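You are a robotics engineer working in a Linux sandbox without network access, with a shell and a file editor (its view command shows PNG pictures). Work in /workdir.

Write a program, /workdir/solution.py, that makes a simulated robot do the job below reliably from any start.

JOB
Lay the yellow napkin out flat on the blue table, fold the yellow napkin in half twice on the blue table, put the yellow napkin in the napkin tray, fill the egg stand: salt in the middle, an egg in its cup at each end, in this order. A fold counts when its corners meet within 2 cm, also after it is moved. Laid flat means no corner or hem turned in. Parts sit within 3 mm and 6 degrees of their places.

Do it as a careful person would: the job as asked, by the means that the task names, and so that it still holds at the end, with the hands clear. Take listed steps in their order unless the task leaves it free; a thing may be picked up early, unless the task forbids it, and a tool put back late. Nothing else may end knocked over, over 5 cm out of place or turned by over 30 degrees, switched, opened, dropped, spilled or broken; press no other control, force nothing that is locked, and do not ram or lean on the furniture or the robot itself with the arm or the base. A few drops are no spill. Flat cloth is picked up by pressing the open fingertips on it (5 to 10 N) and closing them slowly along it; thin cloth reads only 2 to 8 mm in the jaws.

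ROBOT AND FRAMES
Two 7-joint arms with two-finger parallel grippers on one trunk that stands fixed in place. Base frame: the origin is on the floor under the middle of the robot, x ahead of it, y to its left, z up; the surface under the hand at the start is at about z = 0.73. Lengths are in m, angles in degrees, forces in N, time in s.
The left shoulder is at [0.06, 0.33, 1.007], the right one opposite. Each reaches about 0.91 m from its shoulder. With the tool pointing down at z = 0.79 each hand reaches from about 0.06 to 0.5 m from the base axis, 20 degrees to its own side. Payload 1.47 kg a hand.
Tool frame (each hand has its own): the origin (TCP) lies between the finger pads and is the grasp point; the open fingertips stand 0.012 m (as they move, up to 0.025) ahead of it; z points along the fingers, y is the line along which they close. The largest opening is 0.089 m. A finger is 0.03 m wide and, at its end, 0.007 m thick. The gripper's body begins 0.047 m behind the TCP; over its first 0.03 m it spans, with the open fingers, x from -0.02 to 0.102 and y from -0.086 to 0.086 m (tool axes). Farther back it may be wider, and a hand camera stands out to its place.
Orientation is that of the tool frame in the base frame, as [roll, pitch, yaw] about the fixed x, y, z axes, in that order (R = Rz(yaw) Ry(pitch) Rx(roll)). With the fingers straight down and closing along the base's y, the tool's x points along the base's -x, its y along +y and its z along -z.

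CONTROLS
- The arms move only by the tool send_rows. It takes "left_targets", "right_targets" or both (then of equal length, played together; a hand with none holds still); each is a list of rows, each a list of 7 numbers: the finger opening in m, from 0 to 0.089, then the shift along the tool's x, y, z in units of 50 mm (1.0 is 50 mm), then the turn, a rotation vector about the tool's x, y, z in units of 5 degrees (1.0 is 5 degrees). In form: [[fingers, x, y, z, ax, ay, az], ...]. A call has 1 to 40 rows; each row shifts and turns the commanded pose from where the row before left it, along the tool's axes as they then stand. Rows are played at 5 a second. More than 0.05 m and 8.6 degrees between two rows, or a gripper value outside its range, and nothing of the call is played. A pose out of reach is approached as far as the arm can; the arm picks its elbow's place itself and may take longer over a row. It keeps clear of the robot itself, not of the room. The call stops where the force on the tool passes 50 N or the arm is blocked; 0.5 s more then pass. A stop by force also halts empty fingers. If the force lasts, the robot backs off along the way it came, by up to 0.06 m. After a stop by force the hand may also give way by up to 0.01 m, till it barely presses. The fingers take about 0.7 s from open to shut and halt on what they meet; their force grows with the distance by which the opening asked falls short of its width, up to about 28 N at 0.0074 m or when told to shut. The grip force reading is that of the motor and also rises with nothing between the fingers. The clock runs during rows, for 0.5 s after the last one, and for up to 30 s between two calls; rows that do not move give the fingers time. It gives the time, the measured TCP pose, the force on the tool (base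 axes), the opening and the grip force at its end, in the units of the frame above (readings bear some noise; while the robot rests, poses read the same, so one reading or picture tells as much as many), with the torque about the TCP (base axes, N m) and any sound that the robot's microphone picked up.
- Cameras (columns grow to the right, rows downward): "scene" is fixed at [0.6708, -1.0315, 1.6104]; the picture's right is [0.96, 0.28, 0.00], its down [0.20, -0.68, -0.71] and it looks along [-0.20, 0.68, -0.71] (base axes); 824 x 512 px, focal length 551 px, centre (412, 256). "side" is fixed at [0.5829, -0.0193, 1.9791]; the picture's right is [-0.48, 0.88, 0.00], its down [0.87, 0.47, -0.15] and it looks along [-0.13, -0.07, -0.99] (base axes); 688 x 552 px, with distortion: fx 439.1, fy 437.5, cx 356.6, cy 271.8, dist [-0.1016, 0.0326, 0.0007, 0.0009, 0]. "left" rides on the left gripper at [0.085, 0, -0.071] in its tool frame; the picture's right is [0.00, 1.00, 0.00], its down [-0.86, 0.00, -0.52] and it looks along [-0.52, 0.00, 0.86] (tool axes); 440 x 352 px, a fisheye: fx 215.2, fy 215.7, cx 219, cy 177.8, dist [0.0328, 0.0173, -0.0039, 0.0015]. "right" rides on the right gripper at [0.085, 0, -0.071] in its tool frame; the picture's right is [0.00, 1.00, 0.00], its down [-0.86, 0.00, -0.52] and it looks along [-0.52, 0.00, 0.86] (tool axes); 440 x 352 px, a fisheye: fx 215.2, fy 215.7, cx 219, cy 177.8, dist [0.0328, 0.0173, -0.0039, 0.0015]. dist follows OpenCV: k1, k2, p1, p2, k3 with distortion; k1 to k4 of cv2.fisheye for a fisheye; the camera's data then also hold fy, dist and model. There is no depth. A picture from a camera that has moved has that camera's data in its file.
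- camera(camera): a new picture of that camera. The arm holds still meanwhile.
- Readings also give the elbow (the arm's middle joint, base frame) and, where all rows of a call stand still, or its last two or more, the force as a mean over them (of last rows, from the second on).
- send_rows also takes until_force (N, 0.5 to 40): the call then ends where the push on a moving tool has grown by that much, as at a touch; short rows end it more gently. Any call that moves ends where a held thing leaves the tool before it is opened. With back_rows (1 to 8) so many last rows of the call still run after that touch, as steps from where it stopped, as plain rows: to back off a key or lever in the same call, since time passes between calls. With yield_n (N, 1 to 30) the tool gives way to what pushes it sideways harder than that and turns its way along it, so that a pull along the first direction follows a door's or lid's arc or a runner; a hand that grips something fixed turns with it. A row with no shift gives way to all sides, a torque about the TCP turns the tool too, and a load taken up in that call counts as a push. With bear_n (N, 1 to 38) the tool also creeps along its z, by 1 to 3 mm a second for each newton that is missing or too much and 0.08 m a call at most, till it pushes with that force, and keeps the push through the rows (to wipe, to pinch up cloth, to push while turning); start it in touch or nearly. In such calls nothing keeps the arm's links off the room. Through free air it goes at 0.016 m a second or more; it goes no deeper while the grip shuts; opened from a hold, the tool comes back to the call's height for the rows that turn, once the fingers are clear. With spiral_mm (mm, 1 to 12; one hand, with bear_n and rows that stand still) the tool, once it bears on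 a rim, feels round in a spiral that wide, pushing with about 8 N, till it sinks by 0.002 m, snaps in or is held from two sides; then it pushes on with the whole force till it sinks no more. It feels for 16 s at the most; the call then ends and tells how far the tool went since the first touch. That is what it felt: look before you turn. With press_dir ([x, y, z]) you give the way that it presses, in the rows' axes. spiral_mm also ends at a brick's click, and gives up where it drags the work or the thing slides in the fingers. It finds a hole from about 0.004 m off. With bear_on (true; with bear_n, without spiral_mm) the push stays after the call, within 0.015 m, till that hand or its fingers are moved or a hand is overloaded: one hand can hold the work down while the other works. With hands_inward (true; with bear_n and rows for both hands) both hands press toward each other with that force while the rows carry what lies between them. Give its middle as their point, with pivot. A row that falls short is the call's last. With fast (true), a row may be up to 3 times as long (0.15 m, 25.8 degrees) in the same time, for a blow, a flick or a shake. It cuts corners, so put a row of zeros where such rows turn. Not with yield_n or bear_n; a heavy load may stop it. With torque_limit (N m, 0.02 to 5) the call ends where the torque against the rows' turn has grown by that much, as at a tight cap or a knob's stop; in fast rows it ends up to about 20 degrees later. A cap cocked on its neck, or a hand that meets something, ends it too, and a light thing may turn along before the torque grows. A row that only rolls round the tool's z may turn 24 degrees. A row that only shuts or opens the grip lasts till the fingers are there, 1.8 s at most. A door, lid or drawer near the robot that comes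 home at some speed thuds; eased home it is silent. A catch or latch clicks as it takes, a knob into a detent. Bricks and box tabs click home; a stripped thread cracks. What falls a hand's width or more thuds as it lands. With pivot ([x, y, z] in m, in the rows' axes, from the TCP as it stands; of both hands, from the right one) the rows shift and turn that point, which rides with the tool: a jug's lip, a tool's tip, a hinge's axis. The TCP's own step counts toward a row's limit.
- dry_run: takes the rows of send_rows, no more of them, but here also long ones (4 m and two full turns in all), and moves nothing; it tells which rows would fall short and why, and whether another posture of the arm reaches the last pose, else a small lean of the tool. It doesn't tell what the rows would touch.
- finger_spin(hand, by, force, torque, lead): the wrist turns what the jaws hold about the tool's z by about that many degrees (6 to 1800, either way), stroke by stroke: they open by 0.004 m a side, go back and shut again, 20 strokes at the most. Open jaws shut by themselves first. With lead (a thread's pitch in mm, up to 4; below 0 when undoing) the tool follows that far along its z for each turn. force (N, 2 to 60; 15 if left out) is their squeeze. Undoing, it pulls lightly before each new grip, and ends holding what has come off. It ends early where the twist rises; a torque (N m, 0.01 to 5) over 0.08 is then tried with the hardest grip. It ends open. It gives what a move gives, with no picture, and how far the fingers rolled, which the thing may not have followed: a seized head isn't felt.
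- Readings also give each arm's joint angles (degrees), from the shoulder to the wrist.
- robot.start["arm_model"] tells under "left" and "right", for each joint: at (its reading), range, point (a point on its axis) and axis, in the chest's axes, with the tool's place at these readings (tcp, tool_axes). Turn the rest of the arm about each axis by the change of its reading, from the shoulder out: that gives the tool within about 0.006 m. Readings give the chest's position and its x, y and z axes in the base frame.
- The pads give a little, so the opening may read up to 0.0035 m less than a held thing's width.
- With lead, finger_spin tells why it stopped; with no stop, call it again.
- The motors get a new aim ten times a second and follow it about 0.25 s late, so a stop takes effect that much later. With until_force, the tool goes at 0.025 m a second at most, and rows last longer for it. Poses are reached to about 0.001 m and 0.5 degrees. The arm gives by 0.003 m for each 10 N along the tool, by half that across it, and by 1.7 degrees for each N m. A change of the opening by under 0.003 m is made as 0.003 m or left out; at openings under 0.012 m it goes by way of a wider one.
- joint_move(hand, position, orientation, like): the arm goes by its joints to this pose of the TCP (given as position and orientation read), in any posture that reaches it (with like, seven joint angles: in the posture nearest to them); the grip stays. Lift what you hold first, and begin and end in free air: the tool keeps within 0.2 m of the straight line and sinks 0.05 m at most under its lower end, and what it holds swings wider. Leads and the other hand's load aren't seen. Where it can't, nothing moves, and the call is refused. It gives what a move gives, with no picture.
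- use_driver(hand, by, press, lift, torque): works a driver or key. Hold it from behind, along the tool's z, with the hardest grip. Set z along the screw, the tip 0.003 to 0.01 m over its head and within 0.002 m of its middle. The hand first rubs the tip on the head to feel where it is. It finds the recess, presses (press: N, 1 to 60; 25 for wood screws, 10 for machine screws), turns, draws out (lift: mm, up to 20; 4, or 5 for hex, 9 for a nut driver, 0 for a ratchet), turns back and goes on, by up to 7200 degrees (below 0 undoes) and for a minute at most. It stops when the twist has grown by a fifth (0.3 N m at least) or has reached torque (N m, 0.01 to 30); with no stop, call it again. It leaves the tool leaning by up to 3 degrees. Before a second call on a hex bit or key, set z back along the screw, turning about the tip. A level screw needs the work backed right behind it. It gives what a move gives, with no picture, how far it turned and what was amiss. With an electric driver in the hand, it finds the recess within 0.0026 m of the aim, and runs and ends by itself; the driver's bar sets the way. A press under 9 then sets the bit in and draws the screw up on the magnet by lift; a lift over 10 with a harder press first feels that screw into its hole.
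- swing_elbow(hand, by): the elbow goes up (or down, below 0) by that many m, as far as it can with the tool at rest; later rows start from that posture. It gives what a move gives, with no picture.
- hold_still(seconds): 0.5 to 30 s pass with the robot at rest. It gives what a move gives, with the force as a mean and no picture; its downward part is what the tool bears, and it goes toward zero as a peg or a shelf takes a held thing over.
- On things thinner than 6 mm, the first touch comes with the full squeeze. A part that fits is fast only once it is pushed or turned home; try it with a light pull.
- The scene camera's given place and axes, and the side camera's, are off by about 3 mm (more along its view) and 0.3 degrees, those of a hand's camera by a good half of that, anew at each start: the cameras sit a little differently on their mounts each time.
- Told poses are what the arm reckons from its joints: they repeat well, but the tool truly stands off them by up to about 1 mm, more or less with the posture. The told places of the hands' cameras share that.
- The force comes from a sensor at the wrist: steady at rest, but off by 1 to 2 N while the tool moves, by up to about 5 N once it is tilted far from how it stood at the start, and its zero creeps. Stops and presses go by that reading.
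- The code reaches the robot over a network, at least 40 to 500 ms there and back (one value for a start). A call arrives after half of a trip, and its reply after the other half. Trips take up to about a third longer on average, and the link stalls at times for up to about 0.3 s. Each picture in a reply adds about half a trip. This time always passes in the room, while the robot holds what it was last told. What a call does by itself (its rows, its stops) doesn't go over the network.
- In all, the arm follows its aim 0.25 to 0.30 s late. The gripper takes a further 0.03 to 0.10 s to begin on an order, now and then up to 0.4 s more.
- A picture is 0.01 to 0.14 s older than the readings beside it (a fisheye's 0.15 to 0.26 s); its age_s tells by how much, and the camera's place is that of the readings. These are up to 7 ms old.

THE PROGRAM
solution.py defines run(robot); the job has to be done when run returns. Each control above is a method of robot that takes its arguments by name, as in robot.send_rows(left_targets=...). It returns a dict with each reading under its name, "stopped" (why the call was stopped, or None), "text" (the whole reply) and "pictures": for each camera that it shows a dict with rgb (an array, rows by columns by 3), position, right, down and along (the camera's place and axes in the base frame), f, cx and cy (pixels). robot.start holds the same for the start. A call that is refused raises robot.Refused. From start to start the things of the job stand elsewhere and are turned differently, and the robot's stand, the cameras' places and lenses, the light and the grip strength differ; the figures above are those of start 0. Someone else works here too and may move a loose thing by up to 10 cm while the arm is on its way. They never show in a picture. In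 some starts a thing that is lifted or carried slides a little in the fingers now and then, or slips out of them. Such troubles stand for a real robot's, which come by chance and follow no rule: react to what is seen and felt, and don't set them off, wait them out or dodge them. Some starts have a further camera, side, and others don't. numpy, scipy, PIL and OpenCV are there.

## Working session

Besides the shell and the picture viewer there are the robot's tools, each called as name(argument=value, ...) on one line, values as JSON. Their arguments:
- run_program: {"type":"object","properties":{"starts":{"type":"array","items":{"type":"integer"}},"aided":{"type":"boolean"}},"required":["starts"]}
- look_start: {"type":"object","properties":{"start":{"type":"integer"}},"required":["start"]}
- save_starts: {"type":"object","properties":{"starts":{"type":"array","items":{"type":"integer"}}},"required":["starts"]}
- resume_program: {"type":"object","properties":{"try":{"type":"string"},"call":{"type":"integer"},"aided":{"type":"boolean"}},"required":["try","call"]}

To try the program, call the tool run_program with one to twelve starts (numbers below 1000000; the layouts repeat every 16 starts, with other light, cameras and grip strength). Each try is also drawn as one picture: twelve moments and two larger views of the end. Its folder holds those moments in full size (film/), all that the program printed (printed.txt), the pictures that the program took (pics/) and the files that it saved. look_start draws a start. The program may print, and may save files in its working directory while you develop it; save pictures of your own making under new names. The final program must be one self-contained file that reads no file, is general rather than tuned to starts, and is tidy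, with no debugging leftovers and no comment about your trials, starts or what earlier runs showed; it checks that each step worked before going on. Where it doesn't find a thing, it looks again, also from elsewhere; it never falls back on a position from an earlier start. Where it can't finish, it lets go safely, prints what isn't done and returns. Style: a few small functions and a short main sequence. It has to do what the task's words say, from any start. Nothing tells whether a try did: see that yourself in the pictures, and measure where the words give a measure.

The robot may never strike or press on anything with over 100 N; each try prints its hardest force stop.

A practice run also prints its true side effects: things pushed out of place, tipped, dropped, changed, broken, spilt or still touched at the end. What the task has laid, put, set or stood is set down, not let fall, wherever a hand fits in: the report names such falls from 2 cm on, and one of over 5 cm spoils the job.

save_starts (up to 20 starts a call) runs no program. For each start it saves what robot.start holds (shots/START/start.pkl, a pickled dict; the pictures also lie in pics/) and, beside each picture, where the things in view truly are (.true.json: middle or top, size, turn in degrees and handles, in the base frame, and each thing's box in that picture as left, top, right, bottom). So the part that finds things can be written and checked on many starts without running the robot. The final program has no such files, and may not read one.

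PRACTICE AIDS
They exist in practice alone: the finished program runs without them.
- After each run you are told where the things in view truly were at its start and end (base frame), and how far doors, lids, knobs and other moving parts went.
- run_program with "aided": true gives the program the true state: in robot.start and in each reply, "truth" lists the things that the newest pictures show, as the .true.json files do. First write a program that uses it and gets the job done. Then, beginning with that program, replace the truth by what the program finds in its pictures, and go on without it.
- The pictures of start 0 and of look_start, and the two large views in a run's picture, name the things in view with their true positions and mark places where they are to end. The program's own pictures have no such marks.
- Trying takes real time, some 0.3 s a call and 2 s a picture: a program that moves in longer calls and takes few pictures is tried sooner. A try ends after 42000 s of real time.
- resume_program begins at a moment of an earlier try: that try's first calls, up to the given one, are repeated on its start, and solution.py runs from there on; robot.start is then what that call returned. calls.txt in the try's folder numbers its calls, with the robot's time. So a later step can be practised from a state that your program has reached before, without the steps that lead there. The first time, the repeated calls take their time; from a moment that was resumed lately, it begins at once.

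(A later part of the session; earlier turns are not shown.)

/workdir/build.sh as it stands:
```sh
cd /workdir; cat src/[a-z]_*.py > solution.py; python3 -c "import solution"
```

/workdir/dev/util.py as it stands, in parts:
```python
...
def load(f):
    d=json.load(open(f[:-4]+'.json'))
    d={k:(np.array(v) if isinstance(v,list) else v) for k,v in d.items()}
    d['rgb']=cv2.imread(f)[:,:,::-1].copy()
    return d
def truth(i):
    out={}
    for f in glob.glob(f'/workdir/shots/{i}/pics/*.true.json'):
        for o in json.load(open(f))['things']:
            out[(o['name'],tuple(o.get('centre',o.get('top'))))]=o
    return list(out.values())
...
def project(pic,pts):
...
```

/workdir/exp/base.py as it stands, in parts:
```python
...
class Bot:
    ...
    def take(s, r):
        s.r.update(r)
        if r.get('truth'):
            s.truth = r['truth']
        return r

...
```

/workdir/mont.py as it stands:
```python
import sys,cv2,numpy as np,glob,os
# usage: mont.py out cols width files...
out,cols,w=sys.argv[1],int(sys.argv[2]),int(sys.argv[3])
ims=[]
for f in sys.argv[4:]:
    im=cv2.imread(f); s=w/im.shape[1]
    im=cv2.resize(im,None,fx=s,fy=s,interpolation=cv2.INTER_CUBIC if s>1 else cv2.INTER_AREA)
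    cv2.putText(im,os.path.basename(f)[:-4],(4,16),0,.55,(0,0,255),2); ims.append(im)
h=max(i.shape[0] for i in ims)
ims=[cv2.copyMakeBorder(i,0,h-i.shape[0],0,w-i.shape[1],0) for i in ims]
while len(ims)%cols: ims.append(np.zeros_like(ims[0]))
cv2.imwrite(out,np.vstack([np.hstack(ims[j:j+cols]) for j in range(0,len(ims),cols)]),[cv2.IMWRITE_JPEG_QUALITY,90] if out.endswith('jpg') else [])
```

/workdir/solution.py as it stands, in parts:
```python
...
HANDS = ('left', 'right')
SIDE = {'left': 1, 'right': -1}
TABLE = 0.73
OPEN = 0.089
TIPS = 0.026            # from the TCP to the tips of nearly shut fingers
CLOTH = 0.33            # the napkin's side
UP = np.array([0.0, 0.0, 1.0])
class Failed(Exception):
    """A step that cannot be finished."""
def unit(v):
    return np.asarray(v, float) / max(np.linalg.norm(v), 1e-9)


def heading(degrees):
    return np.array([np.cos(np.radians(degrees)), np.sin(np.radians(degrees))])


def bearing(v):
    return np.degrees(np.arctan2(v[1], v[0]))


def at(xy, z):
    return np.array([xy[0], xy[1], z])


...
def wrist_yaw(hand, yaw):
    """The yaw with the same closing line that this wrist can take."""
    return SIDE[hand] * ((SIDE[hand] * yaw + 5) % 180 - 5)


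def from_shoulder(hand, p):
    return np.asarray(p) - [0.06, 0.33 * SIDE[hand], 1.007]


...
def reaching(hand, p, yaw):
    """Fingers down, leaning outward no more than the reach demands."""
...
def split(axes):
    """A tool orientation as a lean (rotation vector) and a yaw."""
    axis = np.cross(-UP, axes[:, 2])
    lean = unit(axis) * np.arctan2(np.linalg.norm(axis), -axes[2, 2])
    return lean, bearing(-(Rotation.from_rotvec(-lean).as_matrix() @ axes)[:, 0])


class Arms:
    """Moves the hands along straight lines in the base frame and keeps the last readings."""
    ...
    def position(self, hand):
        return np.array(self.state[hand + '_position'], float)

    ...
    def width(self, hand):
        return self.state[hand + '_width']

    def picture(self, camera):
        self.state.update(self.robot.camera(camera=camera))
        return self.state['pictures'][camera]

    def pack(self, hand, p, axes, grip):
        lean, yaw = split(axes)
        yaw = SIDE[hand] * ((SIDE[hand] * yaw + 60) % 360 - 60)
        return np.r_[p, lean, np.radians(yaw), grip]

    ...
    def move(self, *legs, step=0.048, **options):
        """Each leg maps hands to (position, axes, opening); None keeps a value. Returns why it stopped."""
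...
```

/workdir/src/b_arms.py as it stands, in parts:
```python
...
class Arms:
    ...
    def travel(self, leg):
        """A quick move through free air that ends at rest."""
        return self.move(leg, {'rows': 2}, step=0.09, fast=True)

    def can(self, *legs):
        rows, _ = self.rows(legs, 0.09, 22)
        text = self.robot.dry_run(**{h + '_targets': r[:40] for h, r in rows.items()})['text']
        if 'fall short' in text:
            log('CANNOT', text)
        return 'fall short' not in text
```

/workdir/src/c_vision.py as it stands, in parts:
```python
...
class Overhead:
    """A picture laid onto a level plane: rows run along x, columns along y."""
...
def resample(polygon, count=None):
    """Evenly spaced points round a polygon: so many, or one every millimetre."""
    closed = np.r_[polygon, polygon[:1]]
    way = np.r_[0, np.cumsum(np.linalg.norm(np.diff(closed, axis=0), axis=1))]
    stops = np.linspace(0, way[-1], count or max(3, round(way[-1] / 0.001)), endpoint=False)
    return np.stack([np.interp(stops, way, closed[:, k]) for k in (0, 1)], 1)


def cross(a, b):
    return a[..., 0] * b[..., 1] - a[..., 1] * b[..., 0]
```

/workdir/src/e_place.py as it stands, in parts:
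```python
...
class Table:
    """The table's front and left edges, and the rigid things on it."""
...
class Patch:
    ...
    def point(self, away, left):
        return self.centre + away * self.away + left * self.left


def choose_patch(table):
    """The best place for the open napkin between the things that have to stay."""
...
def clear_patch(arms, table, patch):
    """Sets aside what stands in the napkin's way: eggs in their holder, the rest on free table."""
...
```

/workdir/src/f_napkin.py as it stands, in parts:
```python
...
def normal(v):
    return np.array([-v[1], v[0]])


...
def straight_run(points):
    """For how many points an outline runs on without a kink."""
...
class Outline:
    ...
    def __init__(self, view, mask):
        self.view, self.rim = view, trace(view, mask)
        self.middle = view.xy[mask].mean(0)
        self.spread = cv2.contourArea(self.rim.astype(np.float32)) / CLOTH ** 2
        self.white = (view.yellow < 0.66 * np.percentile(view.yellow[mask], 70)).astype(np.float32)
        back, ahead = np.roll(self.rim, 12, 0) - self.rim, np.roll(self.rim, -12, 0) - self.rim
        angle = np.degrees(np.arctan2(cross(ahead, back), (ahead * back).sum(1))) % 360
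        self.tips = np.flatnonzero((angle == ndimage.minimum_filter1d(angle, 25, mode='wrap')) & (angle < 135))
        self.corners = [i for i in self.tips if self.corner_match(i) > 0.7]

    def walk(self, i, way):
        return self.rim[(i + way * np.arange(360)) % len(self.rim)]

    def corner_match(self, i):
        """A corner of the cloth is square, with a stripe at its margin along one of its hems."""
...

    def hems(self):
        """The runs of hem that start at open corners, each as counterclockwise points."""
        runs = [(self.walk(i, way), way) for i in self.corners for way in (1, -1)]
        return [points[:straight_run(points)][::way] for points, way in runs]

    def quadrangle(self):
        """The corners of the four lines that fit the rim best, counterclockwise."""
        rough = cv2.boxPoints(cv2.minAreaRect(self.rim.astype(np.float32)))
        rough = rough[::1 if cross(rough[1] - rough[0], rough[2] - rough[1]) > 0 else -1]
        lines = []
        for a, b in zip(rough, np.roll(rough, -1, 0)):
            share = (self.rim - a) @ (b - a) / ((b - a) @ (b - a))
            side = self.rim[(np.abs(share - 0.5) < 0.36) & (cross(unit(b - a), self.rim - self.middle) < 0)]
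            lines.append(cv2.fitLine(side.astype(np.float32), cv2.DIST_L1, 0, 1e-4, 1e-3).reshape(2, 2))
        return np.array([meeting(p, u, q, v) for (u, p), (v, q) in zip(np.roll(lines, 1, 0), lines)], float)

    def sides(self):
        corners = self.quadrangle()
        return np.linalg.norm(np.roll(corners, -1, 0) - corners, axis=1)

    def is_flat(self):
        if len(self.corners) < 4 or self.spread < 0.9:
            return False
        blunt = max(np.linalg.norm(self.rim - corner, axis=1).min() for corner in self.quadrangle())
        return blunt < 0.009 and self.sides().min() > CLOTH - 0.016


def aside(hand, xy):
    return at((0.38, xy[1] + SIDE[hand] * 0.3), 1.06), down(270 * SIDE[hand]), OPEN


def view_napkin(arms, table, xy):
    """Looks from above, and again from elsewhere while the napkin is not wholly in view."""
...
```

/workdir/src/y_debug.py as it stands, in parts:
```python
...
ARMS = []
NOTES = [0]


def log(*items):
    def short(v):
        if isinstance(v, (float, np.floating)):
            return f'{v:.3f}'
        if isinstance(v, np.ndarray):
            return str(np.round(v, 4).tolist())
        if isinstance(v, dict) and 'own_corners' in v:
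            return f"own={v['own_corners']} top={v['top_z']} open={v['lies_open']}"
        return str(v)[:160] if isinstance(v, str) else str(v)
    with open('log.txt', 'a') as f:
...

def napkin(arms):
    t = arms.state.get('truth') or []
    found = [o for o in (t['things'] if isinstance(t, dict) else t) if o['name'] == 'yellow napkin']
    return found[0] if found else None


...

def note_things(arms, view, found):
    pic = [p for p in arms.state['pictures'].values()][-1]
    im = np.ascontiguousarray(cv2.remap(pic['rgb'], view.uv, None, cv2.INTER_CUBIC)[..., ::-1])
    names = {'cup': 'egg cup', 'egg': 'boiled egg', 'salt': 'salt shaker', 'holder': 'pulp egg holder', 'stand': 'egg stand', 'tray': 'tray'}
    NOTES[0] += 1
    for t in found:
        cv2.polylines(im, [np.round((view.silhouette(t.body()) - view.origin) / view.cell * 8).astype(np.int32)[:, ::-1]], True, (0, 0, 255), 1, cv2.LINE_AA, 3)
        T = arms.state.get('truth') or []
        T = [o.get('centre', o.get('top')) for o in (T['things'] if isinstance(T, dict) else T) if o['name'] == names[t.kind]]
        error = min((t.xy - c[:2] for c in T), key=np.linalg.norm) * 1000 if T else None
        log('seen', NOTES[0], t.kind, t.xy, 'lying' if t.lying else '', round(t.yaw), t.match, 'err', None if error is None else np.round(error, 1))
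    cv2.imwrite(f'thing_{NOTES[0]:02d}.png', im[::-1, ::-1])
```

```bash
cd /workdir && python3 - <<'E'
s=open('src/f_napkin.py').read()
s=s.replace("self.corner_match(i) > 0.7]","self.corner_match(i) > 0.58]")
i=s.index("    def hems"); j=s.index("    def quadrangle")
s=s[:i]+'''    def hems(self):
        """The runs of hem that start at open corners, the longest first, each with its sense of turning."""
        runs = [(self.walk(i, way), way) for i in self.corners for way in (1, -1)]
        return sorted(((points[:straight_run(points)], way) for points, way in runs), key=lambda run: -len(run[0]))

'''+s[j:]
open('src/f_napkin.py','w').write(s)
E
cat > src/g_cloth.py <<'E'


# ---------------------------------------------------------------- handling cloth

INSET = 0.015           # from a corner to the middle of the fingers
HELD = 0.0011           # the jaws read more than this with cloth between them
TUNE = dict(bite=0.02, margin=0.005, press=6)


class Grip:
    """A pinch across the cloth's edge: one finger starts just outside it, the other stands a bite inside."""

    def __init__(self, hand, edge, inward, yaw, bite=None, margin=None):
        bite, margin = bite or TUNE['bite'], margin or TUNE['margin']
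        self.hand, self.inward, self.yaw, self.opening, self.bite = hand, inward, yaw, bite + margin, bite
        self.start, self.xy = edge + inward * (bite - margin) / 2, edge + inward * bite

    def room(self, table):
        fingers = resample(box(self.start, (self.opening + 0.02, 0.03), bearing(self.inward)), 16)
        return min(table.room(fingers).min(), fingers[:, 0].min() + 0.006 - table.front)

    def slope(self):
        """How far the reach tips one fingertip over the other, as a sine."""
        return abs(tips_at(self.hand, self.xy, 0, self.yaw)[1][2, 1])


def tips_at(hand, xy, height, yaw):
    """The pose that puts the fingertips so high over this place on the table."""
    axes = reaching(hand, at(xy, TABLE + height + TIPS), yaw)
    return at(xy, TABLE + height + 0.015 * abs(axes[2, 0])) - TIPS * axes[:, 2], axes


def over(grips, height):
    return {g.hand: (*tips_at(g.hand, g.start, height, g.yaw), g.opening) for g in grips}


def slant_of(left, right):
    return (bearing(left - right) + 90) % 360 - 180


def two_grips(arms, table, edges, inwards, **bite):
    """Grips for both hands at two places on the edge, cameras turned away from each other; None if there are none."""
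    choices = []
    for order in (1, -1):
        slant, grips = slant_of(*edges[::order]), []
        for hand, edge, inward in zip(HANDS, edges[::order], inwards[::order]):
            yaw = slant + 270 * SIDE[hand]
            if abs(yaw) > 310 and np.linalg.norm(edges[0] - edges[1]) > 0.24:
                yaw -= 180 * SIDE[hand]
            grips.append(Grip(hand, edge, inward, yaw + (bearing(inward) - yaw) % 180 - 90, **bite))
        if abs(slant) < 115 and all(abs(g.yaw) < 338 and g.room(table) > 0 and g.slope() < 0.25 for g in grips):
            choices.append((max(g.slope() for g in grips) + 0.002 * abs(slant), grips))
    return next((grips for _, grips in sorted(choices, key=lambda c: c[0]) if arms.can(over(grips, 0.12), over(grips, 0))), None)


def holding(arms, hands):
    return [h for h in hands if arms.width(h) > HELD]


def pinch(arms, grips):
    """Gathers the cloth against the inner fingers and lifts it a little; lets go again unless every hand holds."""
    hands = [g.hand for g in grips]
    if arms.travel(over(grips, 0.12)) or arms.move(over(grips, 0.02), {**over(grips, 0.002), 'step': 0.009}):
        let_go(arms, hands)
        return False
    arms.move({'rows': 3}, {'rows': 4, **{g.hand: (tips_at(g.hand, g.xy, 0.002, g.yaw)[0], None, 0.0) for g in grips}}, bear_n=TUNE['press'])
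    widths = [arms.width(h) for h in hands]
    peek(arms, hands, 'shut')
    arms.move({g.hand: tips_at(g.hand, g.xy + 0.012 * g.inward, 0.025, g.yaw) for g in grips}, step=0.012)
    log('pinch', TUNE, [(g.hand[0], np.round(g.xy, 3).tolist(), round(g.yaw), round(float(g.slope()), 2)) for g in grips], widths, [arms.width(h) for h in hands])
    peek(arms, hands, 'lift')
    if holding(arms, hands) == hands:
        return True
    arms.move({g.hand: tips_at(g.hand, g.xy, 0.005, g.yaw) for g in grips}, step=0.015)
    let_go(arms, hands)
    return False


def let_go(arms, hands):
    arms.move({'rows': 2, **{h: (None, None, 0.035) for h in hands}}, {'step': 0.02, **{h: (arms.position(h) + UP * 0.04,) for h in hands}},
              {h: (at(arms.position(h), max(CLEAR, arms.position(h)[2] + 0.04)),) for h in hands})


def trail(arms, patch, hand, hang):
    """Hangs the napkin from one hand and trails it onto the table, away from the robot."""
    yaw = SIDE[hand] * min((90, 270), key=lambda y: abs(y - abs(np.degrees(pack(hand, UP, arms.axes(hand), 0)[6]))))
    lifted = at((arms.position(hand)[:2] + patch.centre) / 2, max(1.0, arms.position(hand)[2]))
    arms.move({hand: (lifted, reaching(hand, lifted, yaw))} if lifted[2] > arms.position(hand)[2] else {},
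              {hand: tips_at(hand, patch.point(-0.16, 0), hang + 0.01, yaw)}, {'rows': 2})
    log('hung', arms.width(hand), napkin(arms, True))
    arms.move({hand: tips_at(hand, patch.point(0.13, 0), hang - 0.27, yaw)},
              {hand: tips_at(hand, patch.point(0.21, 0), 0.012, yaw)}, step=0.035)
    let_go(arms, [hand])


def shake_out(arms, table, patch, outline, attempt):
    """Takes an open corner, else the tip that stands out farthest, and trails the napkin from it."""
    def merit(i):
        return np.linalg.norm(outline.rim[i] - outline.middle) + 0.1 * (i in outline.corners) - 0.1 * outline.rim[i][0]
    choices = []
    for i in sorted({*outline.tips, *range(0, len(outline.rim), 40)}, key=lambda i: -merit(i) - 0.03 * (i in outline.tips)):
        tip, inward = outline.rim[i], unit(outline.walk(i, 1)[25] + outline.walk(i, -1)[25] - 2 * outline.rim[i] + 0.02 * unit(outline.middle - outline.rim[i]))
        hand = min(HANDS, key=lambda h: np.linalg.norm(from_shoulder(h, at(tip, TABLE))))
        grip = Grip(hand, tip, inward, wrist_yaw(hand, bearing(inward) + 90), 0.034, 0.008)
        if grip.room(table) > 0 and grip.slope() < 0.25 and all(np.linalg.norm(grip.xy - g.xy) > 0.05 for g, _ in choices):
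            choices.append((grip, 0.43 if i in outline.corners else 0.39))
    if not choices:
        raise Failed('there is no room to take hold of the napkin')
    grip, hang = choices[attempt % len(choices)]
    other = HANDS[grip.hand == 'left']
    arms.travel({other: aside(other, patch.centre)})
    if not pinch(arms, [grip]):
        return False
    trail(arms, patch, grip.hand, hang)
    return True


def spread(arms, patch, grips, run, corner_side):
    """Lifts the napkin by a run of its hem, draws that taut and lays the napkin down, moving away from the robot."""
    if not pinch(arms, grips):
        return False
    left, right = (g.xy for g in grips)
    span, slant = np.linalg.norm(left - right), slant_of(left, right)
    turned = {g.hand: SIDE[g.hand] * min((90, 270), key=lambda y: abs(SIDE[g.hand] * y + slant - g.yaw)) for g in grips}

    def line(middle, height, yaw, length):
        return {h: tips_at(h, middle + SIDE[h] * heading(yaw + 90) * length / 2, height, yaw + turned[h]) for h in HANDS}
    whole = run > CLOTH - 0.04
    hang = np.hypot(CLOTH, CLOTH - run) - grips[0].bite
    far, offset = (CLOTH / 2 - grips[0].bite, 0) if whole else (CLOTH / 2 + 0.01, corner_side * max(0, 0.11 - span / 2))
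    start, middle = patch.point(far - hang - 0.015, offset), (left + right) / 2 + 0.04 * grips[0].inward
    arms.move(line(middle, 0.15, slant, span - 0.004), *(
        line(middle + k * (start - middle), min(hang + 0.01, 0.15 + 0.4 * k), slant + k * (patch.yaw - slant), span - 0.004)
        for k in (0.3, 0.55, 0.8, 1)), step=0.04)
    if len(holding(arms, HANDS)) == 2:
        arms.move(line(start, hang + 0.01, patch.yaw, min(span + 0.05, CLOTH)), step=0.005, until_force=2)
        log('stretched', span, np.linalg.norm(arms.position('left') - arms.position('right')), arms.state['left_force'], napkin(arms, True))
        span = np.linalg.norm(arms.position('left') - arms.position('right')) - 0.006
    if len(holding(arms, HANDS)) == 2:
        arms.move(line(start, hang, patch.yaw, span), line(patch.point(far - 0.03, offset), 0.025, patch.yaw, span),
                  {**line(patch.point(far, offset), 0.005, patch.yaw, span), 'step': 0.015}, step=0.035)
        peek(arms, HANDS, 'laid')
    elif holding(arms, HANDS):
        hand, = holding(arms, HANDS)
        other = HANDS[hand == 'left']
        arms.move({other: (arms.position(other) + [0, 0.05 * SIDE[other], 0.05], None, OPEN)}, {other: aside(other, patch.centre)})
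        trail(arms, patch, hand, 0.4)
        return True
    let_go(arms, HANDS)
    return True


def spread_by_hem(arms, table, patch, outline):
    """Spreads the napkin by the longest run of hem that both hands can take; None if there is none."""
    inset = round(INSET * 1000)
    for points, way in outline.hems():
        for run in range(len(points), max(105, len(points) - 90), -25):
            hem = points[:run]
            inwards = [way * normal(unit(b - a)) for a, b in ((hem[5], hem[50]), (hem[-55], hem[-8]))]
            grips = two_grips(arms, table, [hem[inset], hem[-inset]], inwards)
            if grips:
                corner = min(grips, key=lambda g: np.linalg.norm(g.xy - hem[0]))
                log('HEM', run, len(points))
                return spread(arms, patch, grips, min(CLOTH, run / 1000), SIDE[corner.hand])
    return None


def lay_out(arms, table, patch):
    misses = 0
    for attempt in range(8):
        outline = view_napkin(arms, table, patch.centre)
        if outline.is_flat():
            return outline
        retune()
        done = spread_by_hem(arms, table, patch, outline) if misses < 2 else None
        if done is None:
            log('TRAIL')
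            done = shake_out(arms, table, patch, outline, misses)
        misses = 0 if done else misses + 1
    outline = view_napkin(arms, table, patch.centre)
    if outline.is_flat():
        return outline
    raise Failed('the napkin is not laid flat')


def side_facing(outline, way):
    """The napkin's corners, counterclockwise, beginning with the side that faces this way."""
    corners = outline.quadrangle()
    return np.roll(corners, -np.argmax((corners + np.roll(corners, -1, 0)) @ way), 0)


def fold(arms, table, outline, ways):
    """Lays one side of the napkin onto the opposite one: the first of these sides that both hands can take."""
    for way in ways:
        a, b, c, d = side_facing(outline, way)
        ends = [a + INSET * unit(b - a), b - INSET * unit(b - a)]
        grips = two_grips(arms, table, ends, [normal(unit(b - a))] * 2)
        if grips:
            break
    else:
        raise Failed('there is no room to fold the napkin')
    if not pinch(arms, grips):
        return None
    goals = [d + INSET * unit(c - d), c - INSET * unit(c - d)]
    goals = {g.hand: min(goals, key=lambda p: np.linalg.norm(p - g.xy)) - g.bite * normal(unit(b - a)) for g in grips}
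    rise = 0.36 * np.linalg.norm(d - a)
    arms.move(*({g.hand: tips_at(g.hand, g.xy + (goals[g.hand] - g.xy) * (1 - np.cos(t)) / 2, 0.008 + rise * np.sin(t), g.yaw)
                 for g in grips} for t in np.linspace(0.5, np.pi, 9)), step=0.03)
    peek(arms, HANDS, 'fold')
    let_go(arms, HANDS)
    return way


def stow(arms, table, outline, way):
    """Draws the folded napkin by its side into the tray."""
    tray = table.one('tray')
    a, b, c, d = side_facing(outline, way)
    inward = normal(unit(b - a))
    grip = Grip('right', (a + b) / 2, inward, wrist_yaw('right', bearing(inward) + 90), 0.03, 0.006)
    arms.travel({'left': aside('left', outline.middle)})
    if not pinch(arms, [grip]):
        return False
    ahead = max((heading(tray.yaw + 90 * k) for k in range(4)), key=lambda v: v @ (unit(tray.xy - outline.middle) - inward))
    yaw = grip.yaw + np.degrees(np.arctan2(cross(-inward, ahead), -inward @ ahead))
    end = tray.xy + ahead * (CLOTH / 4 - grip.bite)
    arms.move({'right': tips_at('right', grip.xy, 0.06, grip.yaw)}, {'right': tips_at('right', tray.xy - 0.14 * ahead, 0.07, yaw)},
              {'right': tips_at('right', end - 0.02 * ahead, 0.05, yaw)}, {'right': tips_at('right', end, 0.014, yaw), 'step': 0.015}, step=0.025)
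    peek(arms, ['right'], 'tray')
    let_go(arms, ['right'])
    return True
E
python3 - <<'E'
s=open('/workdir/src/y_debug.py').read()
i=s.index("def napkin(arms"); j=s.index("def note_things")
s=s[:i]+'''def napkin(arms, fresh=False):
    if fresh:
        arms.picture('scene')
    t = arms.state.get('truth') or []
    found = [o for o in (t['things'] if isinstance(t, dict) else t) if o['name'] == 'yellow napkin']
    return found[0] if found else None


def retune():
    if not RNG:
        RNG.append(np.random.default_rng(int(abs(ARMS[0].robot.start['left_position'][0]) * 1e4)))
    TUNE['bite'], TUNE['margin'] = [(0.016, 0.005), (0.022, 0.005), (0.03, 0.005), (0.026, -0.006), (0.034, -0.006)][RNG[0].integers(5)]


def peek(arms, hands, tag):
    NOTES[0] += 1
    crops = [arms.picture(h)['rgb'][140:290, 145:295, ::-1] for h in hands]
    im = cv2.resize(np.hstack(crops + [np.zeros_like(crops[0])] * (2 - len(crops))), None, fx=2, fy=2, interpolation=cv2.INTER_CUBIC)
    cv2.putText(im, f"{arms.state['time']:.0f} {tag} {TUNE['bite']} {TUNE['margin']} {[round(arms.width(h) * 1000, 1) for h in hands]}", (5, 290), 0, .8, (0, 255, 0), 2)
    cv2.imwrite(f'peek_{NOTES[0]:02d}_{tag}.png', im)


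def note(arms, o):
    pic = arms.state['pictures']['right']
    view = Overhead(pic, o.view.xy.mean((0, 1)), 0.26)
    im = np.ascontiguousarray(cv2.remap(pic['rgb'], view.uv, None, cv2.INTER_CUBIC)[::-1, ::-1, ::-1])
    px = lambda p: tuple(int(round(x)) for x in (np.array(im.shape[1::-1]) - 1 - (np.asarray(p[:2]) - view.origin)[::-1] / view.cell))
    for h, _ in o.hems():
        cv2.polylines(im, [np.array([px(p) for p in h])], False, (0, 0, 255), 1)
    for i in o.corners:
        cv2.putText(im, f'{o.corner_match(i):.2f}', px(o.rim[i]), 0, .7, (255, 255, 255), 2)
    n = napkin(arms)
    for p in n['own_corners'] if n else []:
        cv2.drawMarker(im, px(p), (0, 255, 0), 0, 12, 2)
    cv2.putText(im, f"t={arms.state['time']:.0f} a={o.spread:.2f}", (5, 510), 0, 1, (0, 0, 0), 2)
    NOTES[0] += 1
    cv2.imwrite(f'nap_{NOTES[0]:02d}.png', im)
    log('view', NOTES[0], o.spread, len(o.corners), np.round(o.sides(), 3), n)


'''+s[j:]
s=s.replace("NOTES = [0]","NOTES = [0]\nRNG = []")
s=s.replace("return str(v)[:160] if isinstance(v, str) else str(v)","return v.split('; the commanded')[0][:200] if isinstance(v, str) else str(v)")
open('/workdir/src/y_debug.py','w').write(s)
E
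cat > src/z_main.py <<'E'


def run(robot):
    arms = Arms(robot)
    ARMS.append(arms)
    try:
        table = Table(arms)
        patch = choose_patch(table)
        log('patch', patch.centre, patch.yaw, [round(float(t.gap(resample(patch.corners)).min()), 3) for t in table.things if t.kind in BLOCKS])
        clear_patch(arms, table, patch)
        outline = lay_out(arms, table, patch)
        for ways in ([-patch.left, patch.left], [-patch.away, patch.away]):
            for attempt in range(2):
                retune()
                way = fold(arms, table, outline, ways)
                outline = view_napkin(arms, table, patch.centre)
                if way is not None:
                    break
        stow(arms, table, outline, -patch.left)
        view_napkin(arms, table, table.one('tray').xy)
    except Exception:
        import traceback
        log(*traceback.format_exc().split('\n')[-6:])
E
sh build.sh && cat > dev/fake.py <<'E'
"""kinematic stand-in for syntax checks; napkin views come from a list of pictures"""
import numpy as np,pickle,sys
from scipy.spatial.transform import Rotation as R
from util import truth,load
class Fake:
    class Refused(Exception): pass
    def __init__(s,i,pics=None):
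        s.start=pickle.load(open(f'/workdir/shots/{i}/start.pkl','rb')); s.start['truth']=truth(i); s.r=dict(s.start); s.pics=pics or []
    def play(s,k,r):
        n=0; f=3 if k.get('fast') else 1
        for h in('left','right'):
            rows=k.get(h+'_targets')
            if not rows: continue
            assert len(rows)<=40; n=len(rows)
            p=np.array(r[h+'_position']); A=R.from_euler('xyz',r[h+'_orientation'],degrees=True)
            for w in rows:
                assert np.linalg.norm(w[1:4])<=f*1.0001 and np.linalg.norm(w[4:])*5<=f*8.6 and 0<=w[0]<=.089,w
                p=p+A.apply(np.array(w[1:4])*.05); A=A*R.from_rotvec(np.array(w[4:])*5,degrees=True)
            r[h+'_position']=p.tolist(); r[h+'_orientation']=A.as_euler('xyz',degrees=True).tolist(); r[h+'_width']=max(.002,w[0])
        r['time']+=.2*n+.6
    def send_rows(s,**k):
        s.play(k,s.r); return dict(s.r)
    def dry_run(s,**k):
        s.play(dict(k,fast=True),dict(s.r)); return dict(text='every row is in reach')
    def camera(s,camera):
        s.r['time']+=.4
        napkin=camera=='right' and s.pics and abs(s.r['right_position'][2]-1.079)<.003
        r=dict(s.r); r['pictures']={camera:s.pics.pop(0) if napkin else dict(s.start['pictures'][camera])}; return r
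E
cat > dev/synth.py <<'E'
"""paints a flat or folded napkin into a picture"""
import numpy as np,cv2
from util import project
def paint(pic,centre,size,yaw=0):
    pic=dict(pic); pic.pop('tints',None); im=cv2.resize(pic['rgb'],None,fx=4,fy=4)
    c,s=np.cos(np.radians(yaw)),np.sin(np.radians(yaw))
    def fill(x0,x1,y0,y1,col):
        P=np.array([[x0,y0],[x1,y0],[x1,y1],[x0,y1]]); P=np.concatenate([np.linspace(a,b,30) for a,b in zip(P,np.roll(P,-1,0))])
        P=P@np.array([[c,s],[-s,c]])+centre
        cv2.fillPoly(im,[np.round(project(pic,np.c_[P,np.full(len(P),.73)])*4).astype(np.int32)],col)
    a,b=size[0]/2,size[1]/2
    fill(-.2,.2,-.2,.2,(125,160,195)); fill(-a,a,-b,b,(190,150,30))
    for o in(.042,.162,.282):
        if o+.025<2*a: fill(-a+o,-a+o+.025,-b,b,(205,200,175))
    pic['rgb']=cv2.resize(im,None,fx=.25,fy=.25,interpolation=cv2.INTER_AREA); return pic
E
cat > dev/t_fake.py <<'E'
import sys,os,time,glob
sys.path.insert(0,'/workdir'); sys.path.insert(0,'/workdir/dev')
os.makedirs('/tmp/fk',exist_ok=True); os.chdir('/tmp/fk'); os.system('rm -f /tmp/fk/*')
from fake import Fake
from util import load
from synth import paint
import solution
fs=[load(f) for f in sorted(glob.glob('/workdir/runs/005_start0/pics/*_right.png'))[2:]]
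pics=[fs[0],fs[2],paint(fs[2],(.453,-.188),(.324,.33),3),paint(fs[2],(.453,-.105),(.324,.167),3),paint(fs[2],(.535,-.105),(.165,.167),3)]
t=time.time()
try: solution.run(Fake(0,pics))
finally: print(time.time()-t); os.system("sed 's/own=.*//' log.txt | cut -c1-250 | tail -%s"%(sys.argv[1] if len(sys.argv)>1 else 30))
E
python3 dev/t_fake.py 18
```

```text
  20.0 picked salt 0.027 0.000 [0.0, 0.0, 0.0]
  25.2 set None [0.0, 0.0, -0.004] [0.0, 0.0, 0.0]
  30.6 view 3 0.194 0 [0.159, 0.108, 0.213, 0.124] 
  30.6 TRAIL
  39.2 pinch {'bite': 0.026, 'margin': -0.006, 'press': 6} [('r', [0.494, -0.307], -186, 0.0)] [0.002] [0.002]
  44.6 hung 0.002 
  52.6 view 6 0.793 1 [0.405, 0.272, 0.275, 0.297] 
  52.6 HEM 330 330
  60.2 pinch {'bite': 0.034, 'margin': -0.006, 'press': 6} [('l', [0.388, -0.089], 284, 0.0), ('r', [0.456, -0.372], -246, 0.0)] [0.002, 0.002] [0.002, 0.002]
  66.4 stretched 0.292 0.330 [0.0, 0.0, 0.0] 
  75.2 view 10 0.981 4 [0.33, 0.324, 0.33, 0.324] 
  83.2 pinch {'bite': 0.016, 'margin': 0.005, 'press': 6} [('l', [0.314, -0.345], 183, 0.1), ('r', [0.608, -0.33], -177, 0.0)] [0.002, 0.002] [0.002, 0.002]
  93.4 view 14 0.498 4 [0.167, 0.325, 0.167, 0.324] 
 100.8 pinch {'bite': 0.016, 'margin': 0.005, 'press': 6} [('l', [0.304, -0.045], 273, 0.0), ('r', [0.311, -0.182], -267, 0.0)] [0.002, 0.002] [0.002, 0.002]
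 110.8 view 18 0.254 2 [0.167, 0.166, 0.167, 0.165] 
 119.4 pinch {'bite': 0.016, 'margin': 0.005, 'press': 6} [('r', [0.538, -0.159], -177, 0.0)] [0.002] [0.002]
 129.8 view 22 0.169 1 [0.147, 0.145, 0.173, 0.162] 
 131.8 view 23 0.214 1 [0.132, 0.14, 0.24, 0.146] 
4.884872913360596
```

```bash
cd /workdir
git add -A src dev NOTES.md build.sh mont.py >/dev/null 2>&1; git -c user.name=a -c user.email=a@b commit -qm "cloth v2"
```

```text
bash: git: command not found
```

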